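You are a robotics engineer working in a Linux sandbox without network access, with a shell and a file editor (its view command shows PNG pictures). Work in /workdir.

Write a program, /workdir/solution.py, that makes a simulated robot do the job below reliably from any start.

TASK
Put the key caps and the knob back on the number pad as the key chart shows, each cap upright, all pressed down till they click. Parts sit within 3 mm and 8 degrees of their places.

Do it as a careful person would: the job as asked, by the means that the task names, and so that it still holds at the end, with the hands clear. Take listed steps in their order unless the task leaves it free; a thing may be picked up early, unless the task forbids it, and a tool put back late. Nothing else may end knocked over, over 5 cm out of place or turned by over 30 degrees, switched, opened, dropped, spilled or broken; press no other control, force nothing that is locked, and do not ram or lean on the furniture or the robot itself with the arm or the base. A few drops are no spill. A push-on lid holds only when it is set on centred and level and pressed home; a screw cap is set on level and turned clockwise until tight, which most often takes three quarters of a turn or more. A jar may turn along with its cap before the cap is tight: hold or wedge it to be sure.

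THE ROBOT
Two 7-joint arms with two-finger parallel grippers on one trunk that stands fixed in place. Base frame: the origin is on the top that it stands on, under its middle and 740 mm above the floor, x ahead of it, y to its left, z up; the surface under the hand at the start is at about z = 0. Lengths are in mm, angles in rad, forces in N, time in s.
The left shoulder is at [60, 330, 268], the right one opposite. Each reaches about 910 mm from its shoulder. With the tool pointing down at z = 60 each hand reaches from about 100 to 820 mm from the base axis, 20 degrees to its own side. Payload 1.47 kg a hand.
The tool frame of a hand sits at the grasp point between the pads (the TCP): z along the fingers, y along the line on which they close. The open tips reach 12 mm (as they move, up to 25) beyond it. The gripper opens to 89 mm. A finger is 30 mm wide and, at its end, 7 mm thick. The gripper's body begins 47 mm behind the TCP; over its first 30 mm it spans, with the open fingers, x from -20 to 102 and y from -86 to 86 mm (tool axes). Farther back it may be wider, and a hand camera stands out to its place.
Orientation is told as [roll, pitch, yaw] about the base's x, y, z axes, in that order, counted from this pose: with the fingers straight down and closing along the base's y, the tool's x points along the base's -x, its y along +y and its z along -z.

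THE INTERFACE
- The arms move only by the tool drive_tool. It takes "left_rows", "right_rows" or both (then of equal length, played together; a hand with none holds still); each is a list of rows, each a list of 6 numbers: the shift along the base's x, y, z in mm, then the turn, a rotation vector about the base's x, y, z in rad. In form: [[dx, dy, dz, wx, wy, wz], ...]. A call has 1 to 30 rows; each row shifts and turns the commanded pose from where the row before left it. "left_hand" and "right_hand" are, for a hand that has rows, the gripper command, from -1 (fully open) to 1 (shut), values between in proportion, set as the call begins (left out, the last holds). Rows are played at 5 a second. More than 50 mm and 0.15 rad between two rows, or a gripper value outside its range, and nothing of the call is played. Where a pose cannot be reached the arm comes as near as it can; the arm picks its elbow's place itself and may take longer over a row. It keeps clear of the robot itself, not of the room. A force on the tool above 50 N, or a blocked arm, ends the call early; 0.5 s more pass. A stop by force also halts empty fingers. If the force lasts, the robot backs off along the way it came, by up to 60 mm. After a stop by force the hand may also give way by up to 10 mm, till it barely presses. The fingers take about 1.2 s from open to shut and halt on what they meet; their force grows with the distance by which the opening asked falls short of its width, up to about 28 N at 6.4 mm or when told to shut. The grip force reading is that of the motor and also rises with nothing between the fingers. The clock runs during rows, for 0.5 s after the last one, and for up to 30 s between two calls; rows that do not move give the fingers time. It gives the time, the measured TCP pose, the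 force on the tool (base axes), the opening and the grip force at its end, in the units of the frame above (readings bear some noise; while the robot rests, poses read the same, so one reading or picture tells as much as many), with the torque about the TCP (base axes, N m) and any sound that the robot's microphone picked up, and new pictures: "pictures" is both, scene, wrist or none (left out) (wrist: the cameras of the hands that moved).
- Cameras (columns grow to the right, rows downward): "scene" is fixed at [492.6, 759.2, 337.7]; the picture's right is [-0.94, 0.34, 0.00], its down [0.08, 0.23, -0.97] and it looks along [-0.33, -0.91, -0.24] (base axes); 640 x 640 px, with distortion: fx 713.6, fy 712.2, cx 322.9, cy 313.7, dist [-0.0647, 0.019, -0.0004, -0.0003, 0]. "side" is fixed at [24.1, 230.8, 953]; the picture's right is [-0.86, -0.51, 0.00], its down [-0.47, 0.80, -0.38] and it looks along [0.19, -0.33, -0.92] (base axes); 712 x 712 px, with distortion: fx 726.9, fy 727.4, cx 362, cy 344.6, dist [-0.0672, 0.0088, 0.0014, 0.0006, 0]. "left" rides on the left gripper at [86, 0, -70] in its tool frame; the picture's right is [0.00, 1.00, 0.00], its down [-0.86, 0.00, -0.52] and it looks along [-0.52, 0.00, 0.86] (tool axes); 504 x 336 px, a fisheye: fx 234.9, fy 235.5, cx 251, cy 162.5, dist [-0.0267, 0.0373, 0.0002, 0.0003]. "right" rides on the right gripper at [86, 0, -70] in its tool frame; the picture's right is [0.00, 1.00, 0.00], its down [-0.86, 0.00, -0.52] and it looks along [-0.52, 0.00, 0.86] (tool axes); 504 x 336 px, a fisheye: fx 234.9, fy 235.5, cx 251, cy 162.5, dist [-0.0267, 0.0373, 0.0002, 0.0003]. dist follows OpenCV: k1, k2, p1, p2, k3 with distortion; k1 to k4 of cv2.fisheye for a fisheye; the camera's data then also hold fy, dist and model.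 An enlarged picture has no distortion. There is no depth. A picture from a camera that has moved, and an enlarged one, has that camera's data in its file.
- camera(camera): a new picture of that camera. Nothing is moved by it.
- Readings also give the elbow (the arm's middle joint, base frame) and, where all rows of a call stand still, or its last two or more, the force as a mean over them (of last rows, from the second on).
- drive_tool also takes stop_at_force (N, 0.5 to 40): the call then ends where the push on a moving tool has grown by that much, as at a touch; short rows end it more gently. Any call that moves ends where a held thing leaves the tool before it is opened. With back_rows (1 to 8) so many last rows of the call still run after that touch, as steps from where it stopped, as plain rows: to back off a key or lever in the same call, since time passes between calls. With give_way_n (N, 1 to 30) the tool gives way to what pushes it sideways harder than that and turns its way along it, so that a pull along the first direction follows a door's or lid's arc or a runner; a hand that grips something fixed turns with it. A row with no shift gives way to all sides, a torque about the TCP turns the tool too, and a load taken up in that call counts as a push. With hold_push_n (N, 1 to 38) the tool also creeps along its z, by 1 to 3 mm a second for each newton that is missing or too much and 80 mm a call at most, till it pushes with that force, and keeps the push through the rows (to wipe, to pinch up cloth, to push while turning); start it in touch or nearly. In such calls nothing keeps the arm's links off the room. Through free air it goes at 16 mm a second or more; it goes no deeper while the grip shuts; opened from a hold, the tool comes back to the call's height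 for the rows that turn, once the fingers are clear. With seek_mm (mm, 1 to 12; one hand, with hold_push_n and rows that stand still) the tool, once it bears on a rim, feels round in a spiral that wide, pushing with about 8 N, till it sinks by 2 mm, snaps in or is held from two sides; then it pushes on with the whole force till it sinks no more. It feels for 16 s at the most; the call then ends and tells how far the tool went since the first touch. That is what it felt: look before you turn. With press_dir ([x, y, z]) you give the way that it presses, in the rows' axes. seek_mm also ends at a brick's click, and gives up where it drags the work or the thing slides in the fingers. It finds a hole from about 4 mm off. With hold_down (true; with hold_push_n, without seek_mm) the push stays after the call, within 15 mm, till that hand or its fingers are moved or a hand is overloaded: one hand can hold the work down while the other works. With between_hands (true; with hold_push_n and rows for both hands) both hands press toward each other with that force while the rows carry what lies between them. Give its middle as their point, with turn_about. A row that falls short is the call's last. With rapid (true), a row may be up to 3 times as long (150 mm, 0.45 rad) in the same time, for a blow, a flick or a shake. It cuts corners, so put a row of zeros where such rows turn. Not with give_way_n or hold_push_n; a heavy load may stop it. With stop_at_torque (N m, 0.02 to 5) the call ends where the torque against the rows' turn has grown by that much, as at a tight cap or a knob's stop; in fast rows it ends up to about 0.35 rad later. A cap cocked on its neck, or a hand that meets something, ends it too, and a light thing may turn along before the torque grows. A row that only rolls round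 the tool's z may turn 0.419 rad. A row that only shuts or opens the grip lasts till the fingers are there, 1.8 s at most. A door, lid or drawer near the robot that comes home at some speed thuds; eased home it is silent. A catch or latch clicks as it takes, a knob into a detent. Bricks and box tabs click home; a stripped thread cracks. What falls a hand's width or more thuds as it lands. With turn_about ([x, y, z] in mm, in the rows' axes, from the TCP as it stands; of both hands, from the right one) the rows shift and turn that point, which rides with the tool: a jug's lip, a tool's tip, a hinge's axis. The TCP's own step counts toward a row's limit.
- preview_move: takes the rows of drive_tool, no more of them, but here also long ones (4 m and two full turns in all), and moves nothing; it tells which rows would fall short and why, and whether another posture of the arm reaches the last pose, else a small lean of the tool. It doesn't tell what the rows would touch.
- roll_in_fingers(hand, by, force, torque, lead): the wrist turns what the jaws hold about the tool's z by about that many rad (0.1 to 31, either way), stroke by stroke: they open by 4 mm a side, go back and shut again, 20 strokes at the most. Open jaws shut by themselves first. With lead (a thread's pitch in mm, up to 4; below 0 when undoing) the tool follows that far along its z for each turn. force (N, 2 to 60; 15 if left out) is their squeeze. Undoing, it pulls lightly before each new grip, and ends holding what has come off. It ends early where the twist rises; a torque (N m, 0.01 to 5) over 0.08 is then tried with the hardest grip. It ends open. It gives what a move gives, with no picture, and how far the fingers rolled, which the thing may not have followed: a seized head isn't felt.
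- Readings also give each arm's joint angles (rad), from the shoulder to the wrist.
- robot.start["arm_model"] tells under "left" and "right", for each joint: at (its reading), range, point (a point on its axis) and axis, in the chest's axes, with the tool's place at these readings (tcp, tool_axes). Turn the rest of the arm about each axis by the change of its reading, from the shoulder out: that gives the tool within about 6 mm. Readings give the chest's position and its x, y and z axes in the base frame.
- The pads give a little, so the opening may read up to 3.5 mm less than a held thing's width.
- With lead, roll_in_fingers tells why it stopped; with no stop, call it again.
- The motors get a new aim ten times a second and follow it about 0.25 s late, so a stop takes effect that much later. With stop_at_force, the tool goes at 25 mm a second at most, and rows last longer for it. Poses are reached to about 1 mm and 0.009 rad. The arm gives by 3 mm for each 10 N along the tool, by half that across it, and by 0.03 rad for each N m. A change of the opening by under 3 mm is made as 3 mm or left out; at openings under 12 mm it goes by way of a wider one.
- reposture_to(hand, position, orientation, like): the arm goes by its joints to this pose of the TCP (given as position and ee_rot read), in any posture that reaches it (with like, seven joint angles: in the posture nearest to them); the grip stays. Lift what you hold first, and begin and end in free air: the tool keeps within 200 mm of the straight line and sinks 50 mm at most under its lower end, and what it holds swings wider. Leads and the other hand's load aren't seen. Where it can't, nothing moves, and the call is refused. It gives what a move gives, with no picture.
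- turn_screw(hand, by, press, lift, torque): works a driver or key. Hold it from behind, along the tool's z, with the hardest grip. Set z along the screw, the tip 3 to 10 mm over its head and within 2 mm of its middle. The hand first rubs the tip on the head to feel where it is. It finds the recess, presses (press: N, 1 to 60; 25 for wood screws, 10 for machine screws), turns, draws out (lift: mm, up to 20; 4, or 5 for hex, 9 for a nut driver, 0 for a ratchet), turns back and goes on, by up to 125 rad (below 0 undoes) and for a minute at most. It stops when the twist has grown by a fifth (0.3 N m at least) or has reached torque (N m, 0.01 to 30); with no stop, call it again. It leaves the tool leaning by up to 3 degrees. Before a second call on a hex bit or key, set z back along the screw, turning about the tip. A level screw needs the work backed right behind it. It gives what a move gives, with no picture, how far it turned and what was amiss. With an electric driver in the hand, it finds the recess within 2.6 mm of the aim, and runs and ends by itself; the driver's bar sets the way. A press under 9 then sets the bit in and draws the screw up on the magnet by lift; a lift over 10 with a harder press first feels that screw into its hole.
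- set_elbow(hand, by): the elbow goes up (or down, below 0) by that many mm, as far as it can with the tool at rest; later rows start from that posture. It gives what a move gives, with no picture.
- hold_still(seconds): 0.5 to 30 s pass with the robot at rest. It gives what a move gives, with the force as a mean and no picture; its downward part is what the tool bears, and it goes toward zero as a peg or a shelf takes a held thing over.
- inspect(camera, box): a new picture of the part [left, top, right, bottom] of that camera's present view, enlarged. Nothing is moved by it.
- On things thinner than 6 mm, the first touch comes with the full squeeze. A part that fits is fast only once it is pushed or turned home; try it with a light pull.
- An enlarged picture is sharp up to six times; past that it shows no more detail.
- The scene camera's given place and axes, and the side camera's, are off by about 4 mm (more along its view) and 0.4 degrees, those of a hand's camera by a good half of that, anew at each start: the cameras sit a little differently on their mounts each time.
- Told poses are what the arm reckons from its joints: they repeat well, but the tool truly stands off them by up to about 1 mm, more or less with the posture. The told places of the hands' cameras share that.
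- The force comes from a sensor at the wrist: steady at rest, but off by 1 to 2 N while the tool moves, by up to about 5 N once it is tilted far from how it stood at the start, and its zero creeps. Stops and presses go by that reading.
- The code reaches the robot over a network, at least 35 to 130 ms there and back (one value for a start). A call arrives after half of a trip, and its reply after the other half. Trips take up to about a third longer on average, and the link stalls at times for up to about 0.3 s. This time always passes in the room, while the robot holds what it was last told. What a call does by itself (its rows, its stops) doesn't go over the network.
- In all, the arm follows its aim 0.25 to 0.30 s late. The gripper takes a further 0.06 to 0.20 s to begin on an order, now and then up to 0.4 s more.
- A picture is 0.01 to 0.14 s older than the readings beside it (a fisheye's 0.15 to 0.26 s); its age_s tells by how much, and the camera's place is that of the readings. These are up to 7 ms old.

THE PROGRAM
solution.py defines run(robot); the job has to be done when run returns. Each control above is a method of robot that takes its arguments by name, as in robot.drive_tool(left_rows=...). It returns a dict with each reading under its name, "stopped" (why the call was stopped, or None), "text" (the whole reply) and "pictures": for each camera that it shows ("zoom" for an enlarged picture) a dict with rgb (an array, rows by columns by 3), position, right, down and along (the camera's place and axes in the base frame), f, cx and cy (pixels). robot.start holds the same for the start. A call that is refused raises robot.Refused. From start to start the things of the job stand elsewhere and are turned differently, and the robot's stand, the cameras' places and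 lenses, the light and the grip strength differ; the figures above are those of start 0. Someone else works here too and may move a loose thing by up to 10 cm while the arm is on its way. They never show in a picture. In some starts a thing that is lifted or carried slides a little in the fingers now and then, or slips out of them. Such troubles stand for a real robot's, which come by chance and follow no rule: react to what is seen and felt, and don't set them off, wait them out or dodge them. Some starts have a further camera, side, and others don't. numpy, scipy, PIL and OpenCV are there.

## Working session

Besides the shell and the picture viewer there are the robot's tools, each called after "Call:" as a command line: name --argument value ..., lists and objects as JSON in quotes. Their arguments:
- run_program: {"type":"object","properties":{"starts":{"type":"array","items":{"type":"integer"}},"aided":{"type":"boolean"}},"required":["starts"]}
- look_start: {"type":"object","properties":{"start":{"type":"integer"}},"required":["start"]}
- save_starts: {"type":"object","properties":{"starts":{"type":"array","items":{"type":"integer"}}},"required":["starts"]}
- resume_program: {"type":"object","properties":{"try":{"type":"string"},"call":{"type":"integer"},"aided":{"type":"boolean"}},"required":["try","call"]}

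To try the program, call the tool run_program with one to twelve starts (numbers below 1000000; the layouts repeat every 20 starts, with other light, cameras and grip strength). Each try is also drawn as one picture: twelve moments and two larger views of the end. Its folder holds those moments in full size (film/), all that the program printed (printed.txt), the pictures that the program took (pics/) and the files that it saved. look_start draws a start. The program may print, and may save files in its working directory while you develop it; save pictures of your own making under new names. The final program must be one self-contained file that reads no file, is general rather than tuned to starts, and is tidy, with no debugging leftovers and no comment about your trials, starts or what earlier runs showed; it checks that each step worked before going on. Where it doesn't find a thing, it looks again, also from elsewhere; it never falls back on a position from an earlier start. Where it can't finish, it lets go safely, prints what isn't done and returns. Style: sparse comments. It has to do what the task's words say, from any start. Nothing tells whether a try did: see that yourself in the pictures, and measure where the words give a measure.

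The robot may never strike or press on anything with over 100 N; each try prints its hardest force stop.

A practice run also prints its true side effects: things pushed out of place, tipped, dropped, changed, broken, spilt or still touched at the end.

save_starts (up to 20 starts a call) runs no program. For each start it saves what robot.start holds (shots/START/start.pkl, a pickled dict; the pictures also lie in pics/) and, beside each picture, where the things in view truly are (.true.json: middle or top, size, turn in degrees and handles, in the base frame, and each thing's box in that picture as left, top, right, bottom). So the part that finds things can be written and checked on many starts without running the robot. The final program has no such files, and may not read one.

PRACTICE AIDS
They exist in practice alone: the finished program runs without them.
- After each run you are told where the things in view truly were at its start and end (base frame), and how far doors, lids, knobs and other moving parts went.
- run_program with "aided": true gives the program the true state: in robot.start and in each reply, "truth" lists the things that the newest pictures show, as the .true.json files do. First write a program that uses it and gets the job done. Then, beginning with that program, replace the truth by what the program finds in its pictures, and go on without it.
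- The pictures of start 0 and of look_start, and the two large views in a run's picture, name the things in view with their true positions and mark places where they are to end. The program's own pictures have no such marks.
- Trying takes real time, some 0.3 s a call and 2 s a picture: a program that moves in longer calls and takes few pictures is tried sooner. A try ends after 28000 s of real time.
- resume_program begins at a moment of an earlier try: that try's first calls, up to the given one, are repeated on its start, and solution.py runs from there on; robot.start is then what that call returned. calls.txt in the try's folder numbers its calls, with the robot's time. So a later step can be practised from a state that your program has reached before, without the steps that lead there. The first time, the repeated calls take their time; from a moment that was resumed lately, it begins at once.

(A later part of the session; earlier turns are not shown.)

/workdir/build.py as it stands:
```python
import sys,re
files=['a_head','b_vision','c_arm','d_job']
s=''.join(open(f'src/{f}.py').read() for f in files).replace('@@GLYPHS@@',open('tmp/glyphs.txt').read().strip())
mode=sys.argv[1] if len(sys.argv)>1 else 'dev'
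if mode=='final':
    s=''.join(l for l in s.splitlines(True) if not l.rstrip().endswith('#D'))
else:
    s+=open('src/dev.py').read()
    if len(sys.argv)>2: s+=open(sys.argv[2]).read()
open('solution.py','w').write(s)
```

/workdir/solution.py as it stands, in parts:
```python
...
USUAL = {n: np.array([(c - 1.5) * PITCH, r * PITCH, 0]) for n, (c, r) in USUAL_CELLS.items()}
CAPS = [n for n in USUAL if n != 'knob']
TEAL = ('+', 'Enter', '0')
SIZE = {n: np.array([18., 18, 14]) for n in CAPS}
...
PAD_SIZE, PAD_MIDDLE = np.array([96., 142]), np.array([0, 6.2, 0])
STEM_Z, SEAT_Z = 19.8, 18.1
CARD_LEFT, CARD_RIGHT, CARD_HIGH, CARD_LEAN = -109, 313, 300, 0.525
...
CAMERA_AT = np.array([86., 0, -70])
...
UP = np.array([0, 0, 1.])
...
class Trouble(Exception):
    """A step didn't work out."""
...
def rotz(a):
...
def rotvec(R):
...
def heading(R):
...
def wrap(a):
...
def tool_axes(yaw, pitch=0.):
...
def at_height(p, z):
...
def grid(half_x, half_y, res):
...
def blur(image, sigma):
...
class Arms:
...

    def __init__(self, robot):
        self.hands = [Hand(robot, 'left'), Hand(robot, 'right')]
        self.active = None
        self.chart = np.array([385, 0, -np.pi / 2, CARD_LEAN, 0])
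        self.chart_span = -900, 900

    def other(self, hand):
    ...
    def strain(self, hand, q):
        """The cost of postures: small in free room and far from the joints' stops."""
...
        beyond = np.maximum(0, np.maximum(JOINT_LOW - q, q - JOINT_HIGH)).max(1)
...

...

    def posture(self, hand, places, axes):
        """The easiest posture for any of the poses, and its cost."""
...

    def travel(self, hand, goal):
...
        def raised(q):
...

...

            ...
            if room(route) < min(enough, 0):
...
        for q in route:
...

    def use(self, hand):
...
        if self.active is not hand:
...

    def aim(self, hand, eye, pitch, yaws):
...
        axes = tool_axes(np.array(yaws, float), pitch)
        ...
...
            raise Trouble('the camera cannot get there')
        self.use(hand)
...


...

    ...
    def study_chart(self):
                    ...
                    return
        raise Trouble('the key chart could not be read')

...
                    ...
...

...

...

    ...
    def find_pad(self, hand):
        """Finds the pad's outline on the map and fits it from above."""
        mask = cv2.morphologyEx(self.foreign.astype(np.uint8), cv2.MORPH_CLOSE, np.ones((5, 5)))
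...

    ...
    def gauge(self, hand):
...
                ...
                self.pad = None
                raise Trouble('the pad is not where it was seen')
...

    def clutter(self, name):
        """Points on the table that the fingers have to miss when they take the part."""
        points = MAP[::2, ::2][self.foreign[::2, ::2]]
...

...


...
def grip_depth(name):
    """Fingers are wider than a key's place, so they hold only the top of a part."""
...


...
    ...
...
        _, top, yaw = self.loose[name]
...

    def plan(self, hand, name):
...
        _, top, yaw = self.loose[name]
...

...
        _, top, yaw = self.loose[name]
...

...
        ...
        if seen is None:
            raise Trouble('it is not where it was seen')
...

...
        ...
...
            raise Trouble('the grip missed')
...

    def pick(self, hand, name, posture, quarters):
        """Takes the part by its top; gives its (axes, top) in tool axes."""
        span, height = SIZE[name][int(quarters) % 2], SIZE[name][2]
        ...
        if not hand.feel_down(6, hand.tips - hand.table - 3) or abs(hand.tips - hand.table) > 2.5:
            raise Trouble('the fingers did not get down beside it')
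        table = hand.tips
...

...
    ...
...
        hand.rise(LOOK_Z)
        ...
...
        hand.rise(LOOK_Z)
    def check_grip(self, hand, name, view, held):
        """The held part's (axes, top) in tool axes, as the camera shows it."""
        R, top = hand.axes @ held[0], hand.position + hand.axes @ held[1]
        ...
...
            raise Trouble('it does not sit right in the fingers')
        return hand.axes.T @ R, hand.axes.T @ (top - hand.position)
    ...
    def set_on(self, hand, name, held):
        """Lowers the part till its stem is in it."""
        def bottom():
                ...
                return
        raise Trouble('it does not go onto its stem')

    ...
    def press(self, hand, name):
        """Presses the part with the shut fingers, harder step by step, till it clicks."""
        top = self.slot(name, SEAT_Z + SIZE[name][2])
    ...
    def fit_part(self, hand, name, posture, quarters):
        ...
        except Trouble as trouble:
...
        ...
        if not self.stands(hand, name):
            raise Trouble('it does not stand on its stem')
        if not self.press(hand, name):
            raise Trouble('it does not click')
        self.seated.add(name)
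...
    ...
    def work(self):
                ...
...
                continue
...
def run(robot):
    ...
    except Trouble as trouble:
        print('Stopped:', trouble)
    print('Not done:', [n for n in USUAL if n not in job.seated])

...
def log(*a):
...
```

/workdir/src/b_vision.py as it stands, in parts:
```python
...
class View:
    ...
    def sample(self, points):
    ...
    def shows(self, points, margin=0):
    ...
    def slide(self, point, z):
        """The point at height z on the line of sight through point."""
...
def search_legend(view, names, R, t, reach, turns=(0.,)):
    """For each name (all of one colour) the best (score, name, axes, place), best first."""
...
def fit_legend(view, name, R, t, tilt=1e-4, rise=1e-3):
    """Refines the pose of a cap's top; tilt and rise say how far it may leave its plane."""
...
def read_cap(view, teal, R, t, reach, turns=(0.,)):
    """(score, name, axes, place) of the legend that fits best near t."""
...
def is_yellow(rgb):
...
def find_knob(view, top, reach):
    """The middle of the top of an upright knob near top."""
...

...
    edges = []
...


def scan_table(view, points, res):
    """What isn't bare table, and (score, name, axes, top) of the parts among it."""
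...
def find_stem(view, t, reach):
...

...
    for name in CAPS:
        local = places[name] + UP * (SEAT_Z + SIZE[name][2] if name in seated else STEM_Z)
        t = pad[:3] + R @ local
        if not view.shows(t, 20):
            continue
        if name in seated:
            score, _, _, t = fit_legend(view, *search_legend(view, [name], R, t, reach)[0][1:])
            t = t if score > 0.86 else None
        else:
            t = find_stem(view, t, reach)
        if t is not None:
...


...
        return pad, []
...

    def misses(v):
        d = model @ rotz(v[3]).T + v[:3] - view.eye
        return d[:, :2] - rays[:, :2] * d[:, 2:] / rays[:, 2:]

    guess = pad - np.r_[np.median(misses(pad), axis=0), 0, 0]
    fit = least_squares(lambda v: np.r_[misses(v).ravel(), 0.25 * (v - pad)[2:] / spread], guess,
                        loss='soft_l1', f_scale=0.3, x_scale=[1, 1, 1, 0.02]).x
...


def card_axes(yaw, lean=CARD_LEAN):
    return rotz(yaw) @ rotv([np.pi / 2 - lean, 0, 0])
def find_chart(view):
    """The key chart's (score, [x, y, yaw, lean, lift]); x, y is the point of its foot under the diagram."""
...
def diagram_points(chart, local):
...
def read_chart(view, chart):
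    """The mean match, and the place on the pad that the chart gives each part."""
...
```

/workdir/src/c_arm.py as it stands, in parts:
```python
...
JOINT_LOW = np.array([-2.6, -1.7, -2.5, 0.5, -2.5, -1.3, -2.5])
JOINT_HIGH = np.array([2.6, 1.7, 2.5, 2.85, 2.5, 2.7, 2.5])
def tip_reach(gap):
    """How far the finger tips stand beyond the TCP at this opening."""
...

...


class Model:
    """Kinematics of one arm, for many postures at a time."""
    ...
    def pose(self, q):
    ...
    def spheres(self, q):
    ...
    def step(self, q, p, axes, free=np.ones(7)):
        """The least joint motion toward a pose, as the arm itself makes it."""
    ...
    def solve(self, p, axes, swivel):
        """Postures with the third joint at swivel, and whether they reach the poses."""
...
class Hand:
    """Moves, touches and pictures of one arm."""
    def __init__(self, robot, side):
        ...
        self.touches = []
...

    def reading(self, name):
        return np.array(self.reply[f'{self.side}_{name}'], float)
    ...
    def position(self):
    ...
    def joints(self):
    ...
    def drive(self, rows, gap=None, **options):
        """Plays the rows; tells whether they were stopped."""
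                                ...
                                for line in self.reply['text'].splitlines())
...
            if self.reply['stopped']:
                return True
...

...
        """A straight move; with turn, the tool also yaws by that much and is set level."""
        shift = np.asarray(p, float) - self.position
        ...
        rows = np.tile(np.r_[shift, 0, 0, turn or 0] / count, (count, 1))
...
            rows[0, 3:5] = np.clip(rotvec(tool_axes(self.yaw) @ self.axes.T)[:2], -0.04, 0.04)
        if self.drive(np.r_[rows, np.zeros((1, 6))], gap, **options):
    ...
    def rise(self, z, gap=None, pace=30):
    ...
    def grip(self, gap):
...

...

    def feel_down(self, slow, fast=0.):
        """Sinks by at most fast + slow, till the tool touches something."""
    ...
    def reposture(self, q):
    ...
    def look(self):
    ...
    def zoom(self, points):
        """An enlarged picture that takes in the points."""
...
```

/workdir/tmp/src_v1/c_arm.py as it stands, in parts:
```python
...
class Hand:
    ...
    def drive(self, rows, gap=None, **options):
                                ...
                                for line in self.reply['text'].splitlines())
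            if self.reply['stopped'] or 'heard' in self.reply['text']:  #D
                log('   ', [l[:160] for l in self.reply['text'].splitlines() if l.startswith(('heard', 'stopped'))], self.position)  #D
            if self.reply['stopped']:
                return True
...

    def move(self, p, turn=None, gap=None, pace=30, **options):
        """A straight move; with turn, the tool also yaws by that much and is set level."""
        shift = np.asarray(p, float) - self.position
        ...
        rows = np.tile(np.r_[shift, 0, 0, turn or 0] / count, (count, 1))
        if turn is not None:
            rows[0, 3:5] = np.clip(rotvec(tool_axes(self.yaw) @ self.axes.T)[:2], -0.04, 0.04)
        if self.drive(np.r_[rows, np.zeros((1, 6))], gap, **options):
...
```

```bash
cd /workdir && cp -r src tmp/src_v1 && python3 - <<'EOF'
import re
# ---- vision: split pad fit into marks + fit, add knob edges
s=open('src/b_vision.py').read()
a=s.index('def fit_pad('); b=s.index('def card_axes')
s=s[:a]+'''def pad_marks(view, pad, places, seated, reach):
    """For the bare stems and seated caps in view: where each is on the pad, and the line of sight to it."""
    R, marks = rotz(pad[3]), {}
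    for name in CAPS:
        local = places[name] + UP * (SEAT_Z + SIZE[name][2] if name in seated else STEM_Z)
        t = pad[:3] + R @ local
        if not view.shows(t, 20):
            continue
        if name in seated:
            score, _, _, t = fit_legend(view, *search_legend(view, [name], R, t, reach)[0][1:])
            t = t if score > 0.86 else None
        else:
            t = find_stem(view, t, reach)
        if t is not None:
            marks[name] = local, t - view.eye
    return marks


def fit_pad(view, pad, marks, spread):
    """Fits the pad's [x, y, z, yaw], the last two within about spread; also names the marks that agree."""
    if not marks:
        return pad, []
    model, rays = (np.array(column) for column in zip(*marks.values()))

    def misses(v):
        d = model @ rotz(v[3]).T + v[:3] - view.eye
        return d[:, :2] - rays[:, :2] * d[:, 2:] / rays[:, 2:]

    guess = pad - np.r_[np.median(misses(pad), axis=0), 0, 0]
    fit = least_squares(lambda v: np.r_[misses(v).ravel(), 0.25 * (v - pad)[2:] / spread], guess,
                        loss='soft_l1', f_scale=0.3, x_scale=[1, 1, 1, 0.02]).x
    return fit, [n for n, e in zip(marks, misses(fit)) if np.linalg.norm(e) < 1.2]


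'''+s[b:]
a=s.index('def scan_table(')
s=s[:a]+'''def find_held_knob(view, top):
    """The middle of the held knob's top, from its far upper and near lower edges; None if it leans."""
    along = view.tool[:, 0]
    steps = np.arange(-14, 14, 0.1)
    strip = steps[None, :, None] * along + np.linspace(-1.5, 1.5, 7)[:, None, None] * view.tool[:, 1]
    edges = []
    for depth, side in ((0, -1), (SIZE['knob'][2], 1)):
        yellow = is_yellow(blur(view.sample(strip + top - depth * UP).mean(0, keepdims=True), 2))[0]
        edges.append((side * steps)[yellow].max(initial=0))
    log('  knob edges', edges)  #D
    return top + along * (edges[1] - edges[0]) / 2 if 13 < sum(edges) < 18.5 else None


'''+s[a:]
open('src/b_vision.py','w').write(s)
EOF
cat > src/d_job.py <<'EOF'
# ---------------------------------------------------------------- keeping clear

LOOK_Z, CARRY_Z, HIGH_Z, SURVEY_Z = 110, 80, 330, 400
ROOM_LOW, ROOM_HIGH = np.array([-350, -490]), np.array([700, 700])
TRUNK_POLE = np.linspace([0, 0, 110], [-110, 0, 790], 25)
PARKED = np.array([1.8, 0, -1.9, 0.95, 0, 2.19, -1.5])


def box_distance(points, middle, half):
    d = abs(points - middle) - half
    return np.linalg.norm(np.maximum(d, 0), axis=-1) + np.minimum(d.max(-1), 0)


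class Arms:
    """Chooses postures and ways that miss the room, the chart and the robot itself."""

    def __init__(self, robot):
        self.hands = [Hand(robot, 'left'), Hand(robot, 'right')]
        self.active = None
        self.chart = np.array([385, 0, -np.pi / 2, CARD_LEAN, 0])
        self.chart_span = -900, 900

    def other(self, hand):
        return self.hands[1 - self.hands.index(hand)]

    def chart_distance(self, points):
        along, behind, z = np.moveaxis((points - at_height(self.chart, 0)) @ rotz(self.chart[2]), -1, 0)
        c, s = np.cos(CARD_LEAN), np.sin(CARD_LEAN)
        return np.max([z * s - behind * c, z - CARD_HIGH * c, self.chart_span[0] - along,
                       along - self.chart_span[1]], axis=0)

    def clearance(self, hand, q, other_q):
        model, other = hand.model, self.other(hand).model
        balls = model.spheres(q)
        moving, far, near = model.link > 1, model.link > 4, model.link < 3
        p = balls[:, moving]
        foot = np.maximum(np.linalg.norm(p[..., :2], axis=-1) - 50, p[..., 2] - 90)
        rest = np.r_[other.spheres(other_q[None])[0], TRUNK_POLE]
        sizes = np.r_[other.radius, np.full(len(TRUNK_POLE), 25)]
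        room = np.min([(p[..., :2] - ROOM_LOW).min(-1), (ROOM_HIGH - p[..., :2]).min(-1), self.chart_distance(p),
                       foot, box_distance(p, [-10, 0, 95], [77, 28, 13]),
                       (np.linalg.norm(p[:, :, None] - rest, axis=-1) - sizes).min(-1)], axis=0)
        own = np.linalg.norm(balls[:, far, None] - balls[:, None, near], axis=-1) - model.radius[near]
        return np.minimum((room - model.radius[moving]).min(1), (own.min(-1) - model.radius[far]).min(1))

    def strain(self, hand, q):
        """The cost of postures: small in free room and far from the joints' stops."""
        room = self.clearance(hand, q, PARKED)
        beyond = np.maximum(0, np.maximum(JOINT_LOW - q, q - JOINT_HIGH)).max(1)
        return np.maximum(0, 35 - room) ** 2 / 40 + 100 * (room < 3) + 300 * beyond + 3 * abs(q[:, 2])

    def follow(self, hand, way):
        """For many ways at a time, each a list of (places, axes): the cost and the first posture of each."""
        count, swivels = len(way[0][1]), (0, 0.45, -0.45, 0.9, -0.9)
        way = [(np.tile(np.broadcast_to(p, (count, 3)), (5, 1)), np.tile(axes, (5, 1, 1))) for p, axes in way]
        first, reached = hand.model.solve(*way[0], np.repeat(swivels, count))
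        q, cost = first, self.strain(hand, first)
        for p, axes in way[1:]:
            q = hand.model.step(hand.model.step(q, p, axes), p, axes)
            reached &= np.linalg.norm(hand.model.pose(q)[0] - p, axis=1) < 3
            cost = np.maximum(cost, self.strain(hand, q))
        cost = (cost + 1000 * ~reached).reshape(5, count)
        return cost.min(0), first.reshape(5, count, 7)[cost.argmin(0), range(count)]

    def posture(self, hand, places, axes):
        """The easiest posture for any of the poses, and its cost."""
        cost, q = self.follow(hand, [(places, axes)])
        best = np.argmin(cost + 0.3 * abs(q[:, 6] - hand.joints[6]))
        return q[best], cost[best]

    def travel(self, hand, goal):
        """Takes the hand to a posture, over a higher way where the direct one is tight."""
        def raised(q):
            p, axes = hand.model.pose(q[None])
            return self.posture(hand, at_height(p[0], max(p[0, 2], HIGH_Z)), axes)[0]

        def room(route):
            stops = [hand.joints] + route
            q = np.concatenate([np.linspace(a, b, 16)[1:] for a, b in zip(stops, stops[1:])])
            return min(self.clearance(hand, q, other_q).min(), hand.model.pose(q)[0][:, 2].min() - 65)

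        hand.rise(LOOK_Z)
        other_q = self.other(hand).joints
        enough = min(15, self.clearance(hand, np.array([hand.joints, goal]), other_q).min() - 3)
        route = [goal]
        if room(route) < enough:
            first, last = raised(hand.joints), raised(goal)
            middle = self.posture(hand, np.array([270, hand.model.base[1] / 10, HIGH_Z]),
                                  tool_axes(np.arange(8) * np.pi / 4))[0]
            routes = [route, [first, goal], [last, goal], [middle, goal], [first, last, goal],
                      [first, middle, goal], [middle, last, goal], [first, middle, last, goal]]
            route = max(routes, key=lambda r: min(room(r), enough) - 0.1 * len(r))
            log('   route', len(route), room(route), enough)  #D
            if room(route) < min(enough, 0):
                raise Trouble('there is no free way for the arm')
        for q in route:
            hand.reposture(q)

    def use(self, hand):
        """Parks the other arm; with None, both."""
        if self.active is not hand:
            for idle in [self.active] if self.active else self.hands[::-1]:
                if idle is not hand:
                    self.travel(idle, PARKED)
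            self.active = hand

    def aim(self, hand, eye, pitch, yaws):
        """Brings the hand's camera to eye."""
        axes = tool_axes(np.array(yaws, float), pitch)
        q, cost = self.posture(hand, eye - axes @ CAMERA_AT, axes)
        if cost > 60:
            raise Trouble('the camera cannot get there')
        self.use(hand)
        self.travel(hand, q)
        if hand.gap < 80 and not hand.holding:
            hand.grip(89)


# ---------------------------------------------------------------- finding things

MAP = grid(400, 550, 1) + [300, 0, 14]
CELL = 200


class Scene(Arms):
    """Knows where the chart, the pad and the parts are."""

    def __init__(self, robot):
        super().__init__(robot)
        self.places = dict(USUAL)
        self.pad = None
        self.loose = {}
        self.unclear = []
        self.seated = set()
        self.foreign = np.zeros(MAP.shape[:2], bool)
        self.mapped = np.zeros(MAP.shape[:2], bool)

    def slot(self, name, z=0.):
        return self.pad[:3] + rotz(self.pad[3]) @ self.places[name] + z * UP

    @property
    def pad_middle(self):
        return self.pad[:3] + rotz(self.pad[3]) @ PAD_MIDDLE

    def study_chart(self):
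        for hand, y, z in ((self.hands[0], 60, 380), (self.hands[1], -20, 380), (self.hands[0], 0, 430)):
            try:
                self.aim(hand, np.array([210, y, z]), -0.5, [0.])
            except Trouble as trouble:
                log('chart', trouble)  #D
                continue
            score, chart = find_chart(hand.look())
            log('chart', score, chart)  #D
            if score > 0.7:
                self.chart, self.chart_span = chart, (CARD_LEFT, CARD_RIGHT)
                view = hand.zoom(diagram_points(chart, grid(46, 66, 0.5) + [0, 10, 0]))
                score, places = read_chart(view, chart)
                log('read', score, [n for n in places if (places[n] != USUAL[n]).any()])  #D
                if score > 0.7:
                    self.places = places
                    return
        raise Trouble('the key chart could not be read')

    def view_from_above(self, middle, z, hands, shift=(0, 0)):
        """Brings one of the hands' cameras over middle, or as near to that as it gets."""
        for pull in (0, 0.3, 0.6):
            eye = at_height(middle[:2] + shift + pull * ([270, 0] - middle[:2]), z)
            for hand in hands:
                bearing = hand.model.bearing(eye)
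                try:
                    self.aim(hand, eye, 0.28, bearing + np.array([np.pi, 2, -2, 1.2, -1.2]))
                    return hand
                except Trouble as trouble:
                    log('   above', eye, hand.side, trouble)  #D
        raise Trouble('no camera gets over the place')

    def survey(self, hands, x, z):
        """Maps the whole table."""
        for y in np.array([300, 100, -100, -300]) * np.sign(hands[0].model.base[1]):
            hand = self.view_from_above(np.array([x, y]), z, hands)
            for middle in ([110, y, 14], [310, y, 14], [510, y, 14]):
                self.scan(hand, np.array(middle), CELL / 2 + 6)

    def look_around(self, middle, reach, shift=(0, 0)):
        """Maps the table anew within reach of middle."""
        hands = [self.active] if self.active.holding else [self.active, self.other(self.active)]
        hand = self.view_from_above(middle, 330, hands, shift)
        count = int(np.ceil(reach / (CELL / 2)))
        steps = (np.arange(count) * 2 + 1 - count) * reach / count
        for x in steps:
            for y in steps:
                self.scan(hand, at_height(middle, 14) + [x, y, 0], reach / count + 6)

    def scan(self, hand, middle, half):
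        def inside(p):
            return np.all(abs(p - middle)[..., :2] <= half, -1)

        points = grid(half + 20, half + 20, 1) + np.round(middle)
        if not (self.chart_distance(points[20:-20:20, 20:-20:20]) > 0).any():
            return
        view = hand.zoom(points[::12, ::12])
        foreign, shown, parts = scan_table(view, points, 1)
        rows, columns = np.round((points[..., :2] - MAP[0, 0, :2]) * [1, -1]).astype(int).transpose(2, 0, 1)[::-1]
        fresh = shown & inside(points) & (rows >= 0) & (columns >= 0) & (rows < len(MAP)) & (columns < MAP.shape[1])
        self.foreign[rows[fresh], columns[fresh]] = foreign[fresh]
        self.mapped[rows[fresh], columns[fresh]] = True
        self.unclear = [t for t in self.unclear if not inside(t)]
        for score, name, R, t in parts:
            if not inside(t) or self.chart_distance(t) < 8:
                continue
            if any(np.linalg.norm(view.slide(t, 32)[:2] - self.slot(n)[:2]) < 14 for n in self.seated):
                continue
            if score < 0.85:
                self.unclear.append(t)
            elif name not in self.seated and score > self.loose.get(name, [0])[0] - 0.04:
                self.loose[name] = score, t, heading(R)

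    def see_pad(self, hand, view, pad, reaches, spread):
        for reach in reaches:
            pad, agree = fit_pad(view, pad, pad_marks(view, pad, self.places, self.seated, reach), np.array(spread))
        return pad, agree

    def find_pad(self, hand):
        """Finds the pad's outline on the map and fits it from above."""
        mask = cv2.morphologyEx(self.foreign.astype(np.uint8), cv2.MORPH_CLOSE, np.ones((5, 5)))
        mask = cv2.morphologyEx(mask, cv2.MORPH_OPEN, cv2.getStructuringElement(cv2.MORPH_ELLIPSE, (25, 25)))
        outlines = []
        for contour in cv2.findContours(mask, cv2.RETR_EXTERNAL, cv2.CHAIN_APPROX_SIMPLE)[0]:
            (u, v), size, angle = cv2.minAreaRect(contour)
            yaw = -np.radians(angle) + (np.pi / 2 if size[0] > size[1] else 0)
            outlines.append((abs(np.sort(size) - PAD_SIZE).max(), at_height(MAP[int(v), int(u)], hand.table), yaw))
        for misfit, middle, yaw in sorted(outlines, key=lambda o: o[0])[:2]:
            if misfit > 35:
                break
            view = self.overlook(hand, middle)
            fits = [self.see_pad(hand, view, np.r_[middle - rotz(a) @ PAD_MIDDLE, wrap(a)], (9, 5), (3, 0.1))
                    for a in (yaw, yaw + np.pi)]
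            pad, agree = max(fits, key=lambda f: len(f[1]))
            log('pad', misfit, [len(f[1]) for f in fits], pad)  #D
            if len(agree) >= 15:
                self.pad = np.r_[pad[:2], hand.table, pad[3]]
                return True
        return False

    def overlook(self, hand, middle):
        self.view_from_above(middle, 290, [hand])
        return hand.zoom(grid(80, 80, 1 / 80) + at_height(middle, 25))

    def gauge(self, hand):
        """Finds how the camera sits on the hand, from the pad as seen from opposite sides."""
        if hand.gauged:
            return
        middle, seen = at_height(self.pad_middle, LOOK_Z), []
        for turns in ([1.6, 1.2, 2.1], [-1.6, -1.2, -2.1]):
            axes = tool_axes(hand.model.bearing(middle) + np.array(turns))
            eye = middle + axes[0] @ CAMERA_AT * [0.7, 0.7, 1]
            self.aim(hand, eye, 0., hand.model.bearing(middle) + np.array(turns))
            view = hand.zoom(grid(62, 62, 1 / 62) + at_height(middle, 25))
            pad, agree = self.see_pad(hand, view, self.pad, (9, 4), (4, 0.05))
            log('gauge', hand.side, pad, len(agree))  #D
            if len(agree) < 13:
                self.pad = None
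                raise Trouble('the pad is not where it was seen')
            seen.append((view.tool[:2, :2], pad))
        solved = np.linalg.solve(np.block([[np.eye(2), -tool] for tool, _ in seen]), np.r_[seen[0][1][:2], seen[1][1][:2]])
        hand.offset = hand.offset + np.r_[solved[2:], (seen[0][1][2] + pad[2]) / 2 - hand.table]
        hand.gauged = True
        self.pad = np.r_[solved[:2], hand.table, pad[3]]
        log('gauged', hand.offset, self.pad)  #D

    def clutter(self, name):
        """Points on the table that the fingers have to miss when they take the part."""
        points = MAP[::2, ::2][self.foreign[::2, ::2]]
        points = points[np.linalg.norm(points - self.loose[name][1], axis=1) < 90]
        outlines = []
        for n, (_, t, yaw) in self.loose.items():
            points = points[box_distance(((points - t) @ rotz(yaw))[:, :2], 0, SIZE[n][:2] / 2) > 9]
            if n != name:
                outlines.append((grid(1, 1, 3) * SIZE[n] / 2).reshape(-1, 3) @ rotz(yaw).T + t)
        return np.concatenate([points, np.full((1, 3), 1e4)] + outlines)

    def free_spots(self, near):
        """Bare places in the middle of the table, the roomiest and nearest first."""
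        taken = self.foreign | ~self.mapped
        for _, t, _ in self.loose.values():
            taken |= np.linalg.norm(MAP - t, axis=-1) < 15
        room = cv2.distanceTransform((~taken).astype(np.uint8), cv2.DIST_L2, 5)[::15, ::15]
        spots = MAP[::15, ::15]
        cost = 8 * np.maximum(0, 50 - room) + np.linalg.norm(spots - near, axis=-1) / 2
        cost += 5 * np.maximum(0, 90 - self.chart_distance(spots)) + 5 * np.maximum(0, box_distance(spots[..., :2], [290, -30], [110, 130]))
        return spots.reshape(-1, 3)[np.argsort(cost.ravel())]


# ---------------------------------------------------------------- the job

TRIES = 6


def grip_depth(name):
    """Fingers are wider than a key's place, so they hold only the top of a part."""
    return 4.5 if name == 'knob' else 3.0


class Job(Scene):
    def __init__(self, robot):
        super().__init__(robot)
        self.failures = dict.fromkeys(USUAL, 0)

    def grip_costs(self, name, quarters):
        """How little room the fingers have beside the part."""
        _, top, yaw = self.loose[name]
        clutter, costs = self.clutter(name) - top, []
        for k in quarters:
            span = SIZE[name][int(k) % 2]
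            local = abs(clutter @ tool_axes(yaw + (k + 1) * np.pi / 2))[:, :2]
            free = min(box_distance(local, 0, [15, span / 2 + 11]).min(), box_distance(local, 0, [9, span / 2 + 17]).min())
            costs.append(max(0, 8 - free) ** 2 / 4)
        return np.array(costs)

    def plan(self, hand, name):
        """The best (cost, posture over the part, quarter turns of the grip) to take it to its place."""
        _, top, yaw = self.loose[name]
        quarters = np.array([k for k in np.arange(0, 4, 0.5 if name == 'knob' else 1) if SIZE[name][int(k) % 2] < 20])
        first, last = yaw + (quarters + 1) * np.pi / 2, self.pad[3] + (np.floor(quarters) + 1) * np.pi / 2
        start, end = at_height(top, CARRY_Z), at_height(self.slot(name), CARRY_Z)
        twist = hand.model.twist(start, first, end, last)
        way = [(at_height(top, z), tool_axes(first)) for z in (LOOK_Z, 65, 25, CARRY_Z)]
        way += [(start + (end - start) * s, tool_axes(first + twist * s)) for s in np.linspace(0, 1, 11)[1:]]
        cost, over = self.follow(hand, way + [(at_height(end, 56), tool_axes(last))])
        cost += self.grip_costs(name, quarters) + 0.5 * abs(twist) + 0.05 * max(0, np.linalg.norm(top - hand.model.base) - 600)
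        best = np.argmin(cost)
        return cost[best], over[best], quarters[best]

    def plan_fetch(self, hand, name):
        """The best (cost, posture, quarter turns, pitch) to take the part with the tool leaning."""
        _, top, yaw = self.loose[name]
        quarters = np.arange(0, 4, 0.5 if name == 'knob' else 1)
        fit, pitches = np.tile(self.grip_costs(name, quarters), 5), np.repeat([0, 0.25, -0.25, 0.5, -0.5], len(quarters))
        quarters = np.tile(quarters, 5)
        axes = np.array([tool_axes(yaw + (k + 1) * np.pi / 2, pitch) for k, pitch in zip(quarters, pitches)])
        low = at_height(top, 0) + np.array([leaning_grip(a) for a in axes])
        cost, over = self.follow(hand, [(low + z * UP, axes) for z in (90, 45, 0)])
        cost += fit + 4 * abs(pitches) + 100 * ((low + axes @ CAMERA_AT)[:, 2] < 55)
        best = np.argmin(cost)
        return cost[best], over[best], quarters[best], pitches[best]

    def check_part(self, hand, name):
        """Brings the part's place up to date from close by."""
        known, top, yaw = self.loose.pop(name)
        top = at_height(top, hand.table + SIZE[name][2])
        view = hand.zoom(grid(26, 26, 1 / 26) + top)
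        if name == 'knob':
            seen = find_knob(view, top, 12)
        else:
            score, found, R, seen = read_cap(view, name in TEAL, rotz(yaw), top, 9, np.radians([-10, 0, 10]))
            log('  look', name, found, score, seen, seen - top, np.degrees(heading(R)))  #D
            seen, yaw = seen if found == name and score > 0.88 else None, heading(R)
        if seen is None:
            raise Trouble('it is not where it was seen')
        self.loose[name] = known, seen, yaw
        return seen, yaw

    def close_on(self, hand, name, span):
        hand.grip(span - 5.8)
        if not span - 4.4 < hand.gap < span + 1.5:
            raise Trouble('the grip missed')
        hand.holding = name
        top = self.loose.pop(name)[1]
        self.foreign[np.linalg.norm((MAP - top)[..., :2], axis=-1) < SIZE[name].max() / 2 + 12] = False

    def pick(self, hand, name, posture, quarters):
        """Takes the part by its top; gives its (axes, top) in tool axes."""
        span, height = SIZE[name][int(quarters) % 2], SIZE[name][2]
        hand.rise(LOOK_Z, gap=span + 9)
        self.travel(hand, posture)
        top, yaw = self.check_part(hand, name)
        hand.move(at_height(top, 46), wrap(yaw + (quarters + 1) * np.pi / 2 - hand.yaw), pace=22)
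        if not hand.feel_down(6, hand.tips - hand.table - 3) or abs(hand.tips - hand.table) > 2.5:
            raise Trouble('the fingers did not get down beside it')
        table = hand.tips
        hand.touches.append(table)
        z = table + height - grip_depth(name) + tip_reach(span - 3)
        for k in range(5):
            hand.move(at_height(top, z + 3))
            hand.move(at_height(top, z))
            if -0.35 < hand.position[2] - z < 0.3:
                break
        log('  table', table, 'z err', hand.position[2] - z, k, 'xy', hand.position[:2] - top[:2])  #D
        self.close_on(hand, name, span)
        return hand.axes.T @ rotz(yaw), hand.axes.T @ (at_height(top, table + height) - hand.position)

    def fetch(self, hand, name, posture, quarters, pitch):
        """Moves a part that is hard to get at to a free place."""
        span = SIZE[name][int(quarters) % 2]
        self.use(hand)
        hand.rise(LOOK_Z, gap=span + 11)
        self.travel(hand, posture)
        top, yaw = self.check_part(hand, name)
        axes = tool_axes(yaw + (quarters + 1) * np.pi / 2, pitch)
        low = at_height(top, hand.table) + leaning_grip(axes)
        hand.move(low + 25 * UP, wrap(yaw + (quarters + 1) * np.pi / 2 - hand.yaw), level=False, pace=22)
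        if hand.feel_down(0, 25):
            raise Trouble('the fingers did not get down beside it')
        self.close_on(hand, name, span)
        held = hand.axes.T @ rotz(yaw), hand.axes.T @ (top - hand.position)
        self.put_down(hand, name, held, pitch)

    def put_down(self, hand, name, held, pitch=0.):
        """Stands the held part on a free place of the table."""
        hand.rise(LOOK_Z)
        axes = tool_axes(np.arange(8) * np.pi / 4, pitch)
        for spot in self.free_spots(hand.position)[:30]:
            low = at_height(spot, hand.table + SIZE[name][2]) - axes @ held[1]
            cost, over = self.follow(hand, [(low + z * UP, axes) for z in (85, 40, 0)])
            if cost.min() < 20:
                break
        best = np.argmin(cost)
        self.travel(hand, over[best])
        hand.move(low[best] + 22 * UP, pace=22)
        hand.feel_down(8, 18)
        top = hand.position + hand.axes @ held[1]
        hand.release()
        self.loose[name] = 0.9, top, heading(hand.axes @ held[0])
        log('  put down', name, top)  #D
        hand.rise(LOOK_Z)

    def check_grip(self, hand, name, view, held):
        """The held part's (axes, top) in tool axes, as the camera shows it."""
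        R, top = hand.axes @ held[0], hand.position + hand.axes @ held[1]
        if name == 'knob':
            top = find_held_knob(view, top)
        else:
            score, seen, R, top = read_cap(view, name in TEAL, R, top, 5, np.radians([-8, 0, 8]))
            free = fit_legend(view, name, R, top, 0.2, 3)  #D
            log('  held', seen, score, hand.axes.T @ (top - hand.position), 'was', held[1], 'free', free[0], hand.axes.T @ (free[3] - hand.position), np.degrees(rotvec(R.T @ free[2])), 'gap', hand.gap)  #D
            top = top if seen == name and score > 0.85 else None
        if top is None:
            raise Trouble('it does not sit right in the fingers')
        return hand.axes.T @ R, hand.axes.T @ (top - hand.position)

    def check_pad(self, hand, view):
        pad = np.r_[self.pad[:2], hand.table, self.pad[3]]
        marks = pad_marks(view, pad, self.places, self.seated, 6)
        free, agree = fit_pad(view, pad, marks, np.array([1, 0.01]))
        if len(agree) < 2 or np.linalg.norm(free[:2] - pad[:2]) > 4:
            log('  pad', free - pad, len(marks), len(agree))  #D
            self.pad = None
            raise Trouble('the pad is not where it was seen')
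        sink = 0.3 * (free[2] - pad[2])
        hand.offset[2] += sink
        view.eye[2] -= sink
        self.pad = fit_pad(view, pad, marks, np.array([0.01, 0.01]))[0]
        log('  pad', self.pad - pad, 'free z', free[2] - pad[2], np.degrees(self.pad[3]), len(marks), len(agree))  #D

    def carry(self, hand, name, quarters, held):
        hand.move(at_height(hand.position, CARRY_Z), pace=15)
        yaw = self.pad[3] + (int(quarters) + 1) * np.pi / 2
        end = at_height(self.slot(name) - tool_axes(yaw) @ held[1], CARRY_Z)
        hand.move(end, hand.model.twist(hand.position, hand.yaw, end, yaw), pace=25)

    def set_on(self, hand, name, held):
        """Lowers the part till its stem is in it."""
        def bottom():
            return hand.position + hand.axes @ (held[1] + held[0] @ -UP * SIZE[name][2])

        over, home = (32, 23.5) if name == 'knob' else (24.5, max(20.9, SEAT_Z + 25 - held[1][2] + 0.5))
        for offset in ((0, 0), (1.2, 0), (-1.2, 0), (0, 1.2), (0, -1.2), (2.3, 0), (-2.3, 0)):
            aim = self.slot(name) + hand.axes @ np.r_[offset, 0]
            turn = 0 if name == 'knob' else wrap(self.pad[3] - heading(hand.axes @ held[0]))
            if bottom()[2] < over + 3:
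                hand.rise(hand.position[2] + over + 6 - bottom()[2])
            hand.move(hand.position + aim + (over + 5) * UP - bottom(), turn, stop_at_force=8)
            hand.move(hand.position + aim + over * UP - bottom(), stop_at_force=8)
            miss = bottom() - self.slot(name)  #D
            touched = hand.feel_down(over - SEAT_Z + 1)
            log('  set', offset, miss, touched, bottom() - self.slot(name), 'home', home, hand.reading('force'))  #D
            if touched and bottom()[2] - self.pad[2] < home:
                return
        raise Trouble('it does not go onto its stem')

    def stands(self, hand, name):
        top = self.slot(name, SEAT_Z + SIZE[name][2] + 1)
        view = hand.zoom(grid(20, 20, 1 / 20) + top)
        if name == 'knob':
            seen = find_knob(view, top, 4)
            log('  stands', None if seen is None else seen - top)  #D
            return seen is not None
        score, seen, R, t = read_cap(view, name in TEAL, rotz(self.pad[3]), top, 4)
        log('  stands', seen, score, hand.axes.T @ (t - top), np.degrees(wrap(heading(R) - self.pad[3])))  #D
        return seen == name and score > 0.85 and np.linalg.norm(t - top) < 3

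    def press(self, hand, name):
        """Presses the part with the shut fingers, harder step by step, till it clicks."""
        top = self.slot(name, SEAT_Z + SIZE[name][2])
        hand.grip(0)
        hand.move(top + (tip_reach(0) + 4.5) * UP)
        hand.feel_down(6)
        height = hand.tips - top[2]  #D
        for _ in range(16):
            force = hand.reading('force')
            if hand.clicked or force[2] > 44 or not -1.5 < hand.tips - top[2] < 3.5:
                break
            hand.drive([[force[0] / 10, force[1] / 10, -1.6, 0, 0, 0], [0] * 6])
        log('  press', height, hand.tips - top[2], hand.reading('force'), hand.clicked)  #D
        return hand.clicked

    def fit_part(self, hand, name, posture, quarters):
        self.use(hand)
        self.gauge(hand)
        held = self.pick(hand, name, posture, quarters)
        hand.clicked = False
        try:
            self.carry(hand, name, quarters, held)
            view = hand.zoom(grid(42, 42, 1 / 42) + self.slot(name, 25))
            self.check_pad(hand, view)
            held = self.check_grip(hand, name, view, held)
            self.set_on(hand, name, held)
        except Trouble as trouble:
            log('TROUBLE held', name, trouble, hand.position, hand.gap, hand.reply['text'][:600])  #D
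            hand.zoom(grid(40, 40, 1 / 40) + hand.position - 40 * UP)  #D
            if hand.gap > 13.6:
                self.put_down(hand, name, held)
            raise
        hand.release()
        hand.move(hand.position + 14 * UP)
        if not self.stands(hand, name):
            raise Trouble('it does not stand on its stem')
        if not self.press(hand, name):
            raise Trouble('it does not click')
        self.seated.add(name)

    def next_step(self, names):
        """The easiest thing to do next: its part, method and arguments."""
        hands = [self.active, self.other(self.active)]
        names = sorted(names, key=self.failures.get)
        plans = []
        for hand in hands:
            for name in names:
                cost, *how = self.plan(hand, name)
                plans.append((cost, name, self.fit_part, hand, how))
                if cost < 12:
                    return plans[-1]
        for hand in hands:
            cost, *how = self.plan_fetch(hand, names[0])
            plans.append((cost + 15, names[0], self.fetch, hand, how))
        return min((p for p in plans if p[1] == names[0]), key=lambda p: p[0])

    def work(self):
        self.study_chart()
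        self.survey(self.hands, 300, SURVEY_Z)
        log('found', len(self.loose), 'missing', [n for n in USUAL if n not in self.loose], self.unclear)  #D
        for n, v in self.loose.items():  #D
            log('   ', n, v[0], v[1], np.degrees(v[2]))  #D
        surveys = [(self.hands[::-1], 330, 430), (self.hands, 220, 380), (self.hands, 380, 420)]
        for _ in range(80):
            todo = [n for n in USUAL if n not in self.seated and self.failures[n] < TRIES]
            names = [n for n in todo if n in self.loose]
            if not todo:
                break
            if not names or self.pad is None and not self.find_pad(self.active):
                if not surveys:
                    break
                self.survey(*surveys.pop(0))
                log('survey again', list(self.loose), self.unclear)  #D
                continue
            cost, name, method, hand, how = self.next_step([n for n in names if n != 'knob'] or names)
            log('==', name, method.__name__, hand.side, cost, *how, hand.reply['clock'])  #D
            if cost > 100:
                self.failures[name] = TRIES
                continue
            origin, pad = self.loose[name][1], self.pad_middle
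            try:
                method(hand, name, *how)
            except Trouble as trouble:
                log('TROUBLE', name, trouble)  #D
                self.failures[name] += 1
                dropped = hand.position if hand.holding else None
                hand.release()
                if self.pad is None:
                    self.look_around(pad, 190)
                else:
                    self.look_around(origin if dropped is None else dropped, 130)
                log('  now', name, self.loose.get(name), self.unclear)  #D
        self.overlook(self.active, self.pad_middle)


def run(robot):
    job = Job(robot)
    try:
        job.work()
    except Trouble as trouble:
        print('Stopped:', trouble)
    print('Not done:', [n for n in USUAL if n not in job.seated])
EOF
python3 - <<'EOF'
s=open('/workdir/src/c_arm.py').read()
s=s.replace('''class Model:''','''def leaning_grip(axes):
    """From a part's foot to the TCP of a deep grip, with the fingers' lower corner just off the table."""
    corners = np.array([[15, 0, 25], [-15, 0, 25]]) @ axes.T
    lean = min(1, 3 * abs(axes[2, 0]))
    return at_height(-axes @ [0.6 * lean * -15 * np.sign(axes[2, 0]), 0, 19], 2.5 - corners[:, 2].min())


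class Model:''')
s=s.replace('''        self.clicked = False

''','''        self.gauged = self.clicked = False
        self.holding = None

''',1)
s=s.replace('''def move(self, p, turn=None, gap=None, pace=30, **options):
        """A straight move; with turn, the tool also yaws by that much and is set level."""''','''def move(self, p, turn=None, gap=None, pace=30, level=True, **options):
        """A straight move; with turn, the tool also yaws by that much and is set level."""''')
s=s.replace("        if turn is not None:\n","        if turn is not None and level:\n")
s=s.replace('''    def feel_down(''','''    def release(self):
        self.holding = None
        self.grip(self.gap + 7)

    def feel_down(''')
s=s.replace("""            if self.reply['stopped'] or 'heard' in self.reply['text']:  #D
                log('   ', [l[:160] for l in self.reply['text'].splitlines() if l.startswith(('heard', 'stopped'))], self.position)  #D
""","""            if (self.reply['stopped'] and 'as was asked' not in self.reply['stopped']) or 'heard' in self.reply['text']:  #D
                log('   ', [l[:200] for l in self.reply['text'].splitlines() if l.startswith(('heard', 'stopped'))], self.position)  #D
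""")
open('/workdir/src/c_arm.py','w').write(s)
EOF
python3 build.py dev && cat > tmp/t_plan4.py <<'EOF'
import sys,pickle,json,glob,time
sys.path.insert(0,'/workdir')
from solution import *
class R: pass
for s in range(20):
    r=R(); r.start=pickle.load(open(f'shots/{s}/start.pkl','rb'))
    job=Job(r)
    best,things=pickle.load(open(f'tmp/lay{s}.pkl','rb'))
    job.chart=best[1]; job.chart_span=(CARD_LEFT,CARD_RIGHT)
    names=['knob','Esc','Num','/','x','-','7','8','9','+','4','5','6','1','2']
    small=[n for n in names if n not in('knob','+')]
    for t in things.values():
        c=np.array(t['centre']); yaw=np.radians(t['yaw'])
        if t['name']=='number pad': job.pad=np.r_[at_height(c,0)-rotz(yaw)@PAD_MIDDLE,yaw]
        elif t['name']=='volume knob': job.loose['knob']=(1,at_height(c,18),0)
        elif t['name']=='long key cap': job.loose['+']=(1,at_height(c,14),yaw)
        elif t['name']=='key cap': job.loose[small.pop(0)]=(1,at_height(c,14),yaw)
    if s==0:
        for h in job.hands: print(h.model.pose(PARKED[None]), job.clearance(h,PARKED[None],PARKED), [job.clearance(h,np.linspace(h.joints,PARKED,20),job.other(h).joints).min()])
    out=[];t0=time.time()
    for n in job.loose:
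        c=[job.plan(h,n)[0] for h in job.hands]
        if min(c)>12:
            f=[job.plan_fetch(h,n) for h in job.hands]
            out.append(f"{n}@{job.loose[n][1][:2].astype(int)}:{c[0]:.0f}/{c[1]:.0f} F {f[0][0]:.0f}({f[0][3]})/{f[1][0]:.0f}({f[1][3]})")
    print(s,'pad',job.pad[:2].astype(int),' '.join(out),round(time.time()-t0,1))
EOF
python3 tmp/t_plan4.py
```

```text
(array([[420.3 , 366.4 , 576.72]]), array([[[ 0.17, -0.99,  0.  ],
        [-0.99, -0.17,  0.  ],
        [ 0.  , -0.  , -1.  ]]])) [217.19] [np.float64(143.28922420478682)]
(array([[ 420.61, -366.08,  576.76]]), array([[[ 0.17,  0.99,  0.  ],
        [ 0.99, -0.17, -0.  ],
        [ 0.  ,  0.  , -1.  ]]])) [40.02] [np.float64(-37.54594819254203)]
0 pad [267   1] 4@[76 69]:182/156 F 32(0.5)/21(0.5) 2@[109  12]:141/141 F 16(-0.25)/16(-0.25) 1.7
1 pad [295  88] knob@[487 -78]:181/193 F 19(-0.25)/19(-0.25) -@[371 -51]:15/64 F 13(0.0)/14(0.5) 1.7
2 pad [306 -14]  1.5
3 pad [348   5]  1.3
4 pad [265 -16]  1.5
5 pad [268  93] 4@[ 49 204]:2324/18 F 54(0.5)/13(-0.25) 1.6
6 pad [295   6]  1.4
7 pad [337 -21]  1.4
8 pad [329   6]  1.4
9 pad [334 -23]  1.4
10 pad [218 -49] 2@[120 -52]:19/37 F 3(0.5)/7(-0.25) 1.6
11 pad [270 -80] +@[ 432 -310]:1213/22 F 1(-0.25)/0(0.0) 1.5
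12 pad [282 -23] 4@[ 61 124]:72/24 F 30(0.5)/1(-0.25) 2@[124  17]:18/18 F 5(-0.25)/5(-0.25) 1.6
13 pad [338 -53]  1.4
14 pad [318 -14]  1.4
15 pad [329  48]  1.4
16 pad [265 -18]  1.5
17 pad [287  -1]  1.5
18 pad [ 317 -115] 4@[114 -44]:21/32 F 4(-0.25)/15(-0.25) 1.5
19 pad [317  43]  1.4
```

Call:
run_program --starts '[0]'

```text
start 0: the program ran to its end; ended at 998 s after 702 calls; force stops 0; side effects: none; picture: runs/013_start0/film.png
truly, at the start (base frame, mm): number pad middle [274.0, 2.0, 15.0], turned -90.0 degrees; volume knob middle [426.0, -72.0, 9.0], turned 124.0 degrees; key cap middle [373.0, -105.0, 7.0], turned -57.0 degrees; key cap middle [212.0, -107.0, 7.0], turned -91.0 degrees; key cap middle [313.0, 157.0, 7.0], turned 164.0 degrees; key cap middle [367.0, 191.0, 7.0], turned -114.0 degrees; key cap middle [358.0, -172.0, 7.0], turned -174.0 degrees; key cap middle [142.0, -123.0, 7.0], turned 11.0 degrees; key cap middle [275.0, 159.0, 7.0], turned 172.0 degrees; key cap middle [164.0, -8.0, 7.0], turned -62.0 degrees; long key cap middle [419.0, -154.0, 7.0], turned -93.0 degrees; key cap middle [76.0, 69.0, 7.0], turned 100.0 degrees; key cap middle [194.0, -188.0, 7.0], turned 11.0 degrees; key cap middle [241.0, 233.0, 7.0], turned -177.0 degrees; key cap middle [382.0, 22.0, 7.0], turned 172.0 degrees; key cap middle [109.0, 12.0, 7.0], turned -156.0 degrees
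truly, at the end (base frame, mm): number pad middle [275.0, 2.0, 15.0], turned -90.0 degrees; volume knob middle [333.0, -95.0, 9.0], turned -12.0 degrees; key cap middle [328.0, 31.0, 25.0], turned -90.0 degrees; key cap middle [306.0, 31.0, 25.0], turned -88.0 degrees; key cap middle [306.0, 12.0, 25.0], turned -89.0 degrees; key cap middle [306.0, -7.0, 25.0], turned -91.0 degrees; key cap middle [307.0, -26.0, 25.0], turned -90.0 degrees; key cap middle [287.0, 31.0, 25.0], turned -89.0 degrees; key cap middle [287.0, 12.0, 25.0], turned -88.0 degrees; key cap middle [287.0, -7.0, 25.0], turned -90.0 degrees; long key cap middle [278.0, -26.0, 25.0], turned -90.0 degrees; key cap middle [268.0, 31.0, 25.0], turned -91.0 degrees; key cap middle [268.0, 12.0, 25.0], turned -90.0 degrees; key cap middle [268.0, -7.0, 25.0], turned -91.0 degrees; key cap middle [249.0, 31.0, 25.0], turned -89.0 degrees; key cap middle [249.0, 12.0, 25.0], turned -89.0 degrees
 1.    0.27  0.    2.06  0.    0.81 -1.36] 1.5 924.5
  table 0.703 z err 0.282 0 xy [0.11 0.29]
  pad [ 0.13 -0.24 -0.   -0.  ] free z -0.323 -89.47 3 3
  knob edges [np.float64(0.0), np.float64(7.599999999999923)]
TROUBLE held knob it does not sit right in the fingers [329.6 -25.   80.1] 15.7 clock: 943.6
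left_position: [329.6, -25.0, 80.1]
left_ee_rot: [-0.002, 0.0, 1.574]
left_force: [-0.5, 0.4, 0.0]
left_torque: [-0.05, -0.09, -0.01]
left_finger_gap: 15.7
left_finger_force: 18.2
left_joint angles: [0.965, 0.157, -0.042, 2.323, 0.009, 0.661, -0.651]
left_elbow: [117.0, 251.0, 548.8]
right_position: [420.6, -366.1, 576.9]
right_ee_rot: [0.003, 0.0, -1.742]
right_force: [0.1, 0.0, 0.8]
right_torque: [0.0, 0.02, 0.0]
right_finger_gap: 88.7
right_finger_force: 0.0
right_joint angles: [1.452, -0.021, -1.517, 0.949, -0.026, 2.19, -1.48]
right_elbow: [111.9, -339.0, 561.1]
left joints a
  put down knob [335.18 -95.73  18.51]
TROUBLE knob it does not sit right in the fingers
  now knob (0.9, array([335.18, -95.73,  18.51]), np.float64(-2.3550172816259467)) [array([306.04, 376.67,  14.  ]), array([318.8 , 375.65,  14.  ]), array([329.51, -22.47,  14.  ])]
== knob fit_part left 0.083 [1.   0.27 0.   2.06 0.   0.81 1.  ] 2.5 958.7
  table 0.591 z err -0.106 1 xy [0.29 0.4 ]
  pad [-0.9  -0.24 -0.    0.  ] free z -0.375 -89.375 2 2
  knob edges [np.float64(2.1000000000000423), np.float64(6.8999999999999275)]
TROUBLE held knob it does not sit right in the fingers [330.6 -24.5  79.9] 15.7 clock: 979.0
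left_position: [330.6, -24.5, 79.9]
left_ee_rot: [0.005, -0.001, -3.132]
left_force: [-0.3, 0.1, -0.4]
left_torque: [0.01, -0.06, -0.02]
left_finger_gap: 15.7
left_finger_force: 17.9
left_joint angles: [0.908, 0.159, 0.01, 2.321, 0.005, 0.66, 0.922]
left_elbow: [120.2, 252.9, 548.9]
right_position: [420.5, -365.9, 576.9]
right_ee_rot: [0.003, 0.0, -1.742]
right_force: [0.1, -0.1, 0.7]
right_torque: [0.01, 0.03, 0.0]
right_finger_gap: 88.7
right_finger_force: 0.1
right_joint angles: [1.452, -0.021, -1.515, 0.949, -0.026, 2.19, -1.48]
right_elbow: [112.2, -339.0, 561.0]
left joints 
  put down knob [334.72 -95.04  18.69]
TROUBLE knob it does not sit right in the fingers
   reposture off [ 1.23 -0.    0.    2.04 -0.31  1.07  1.52] [ 1.12 -0.01  0.11  2.05 -0.31  1.06  1.52]
  now knob (0.9, array([334.72, -95.04,  18.69]), np.float64(-1.5770162816256243)) [array([306.04, 376.67,  14.  ]), array([318.8 , 375.65,  14.  ]), array([329.72, -21.93,  14.  ])]
Not done: ['knob']
```

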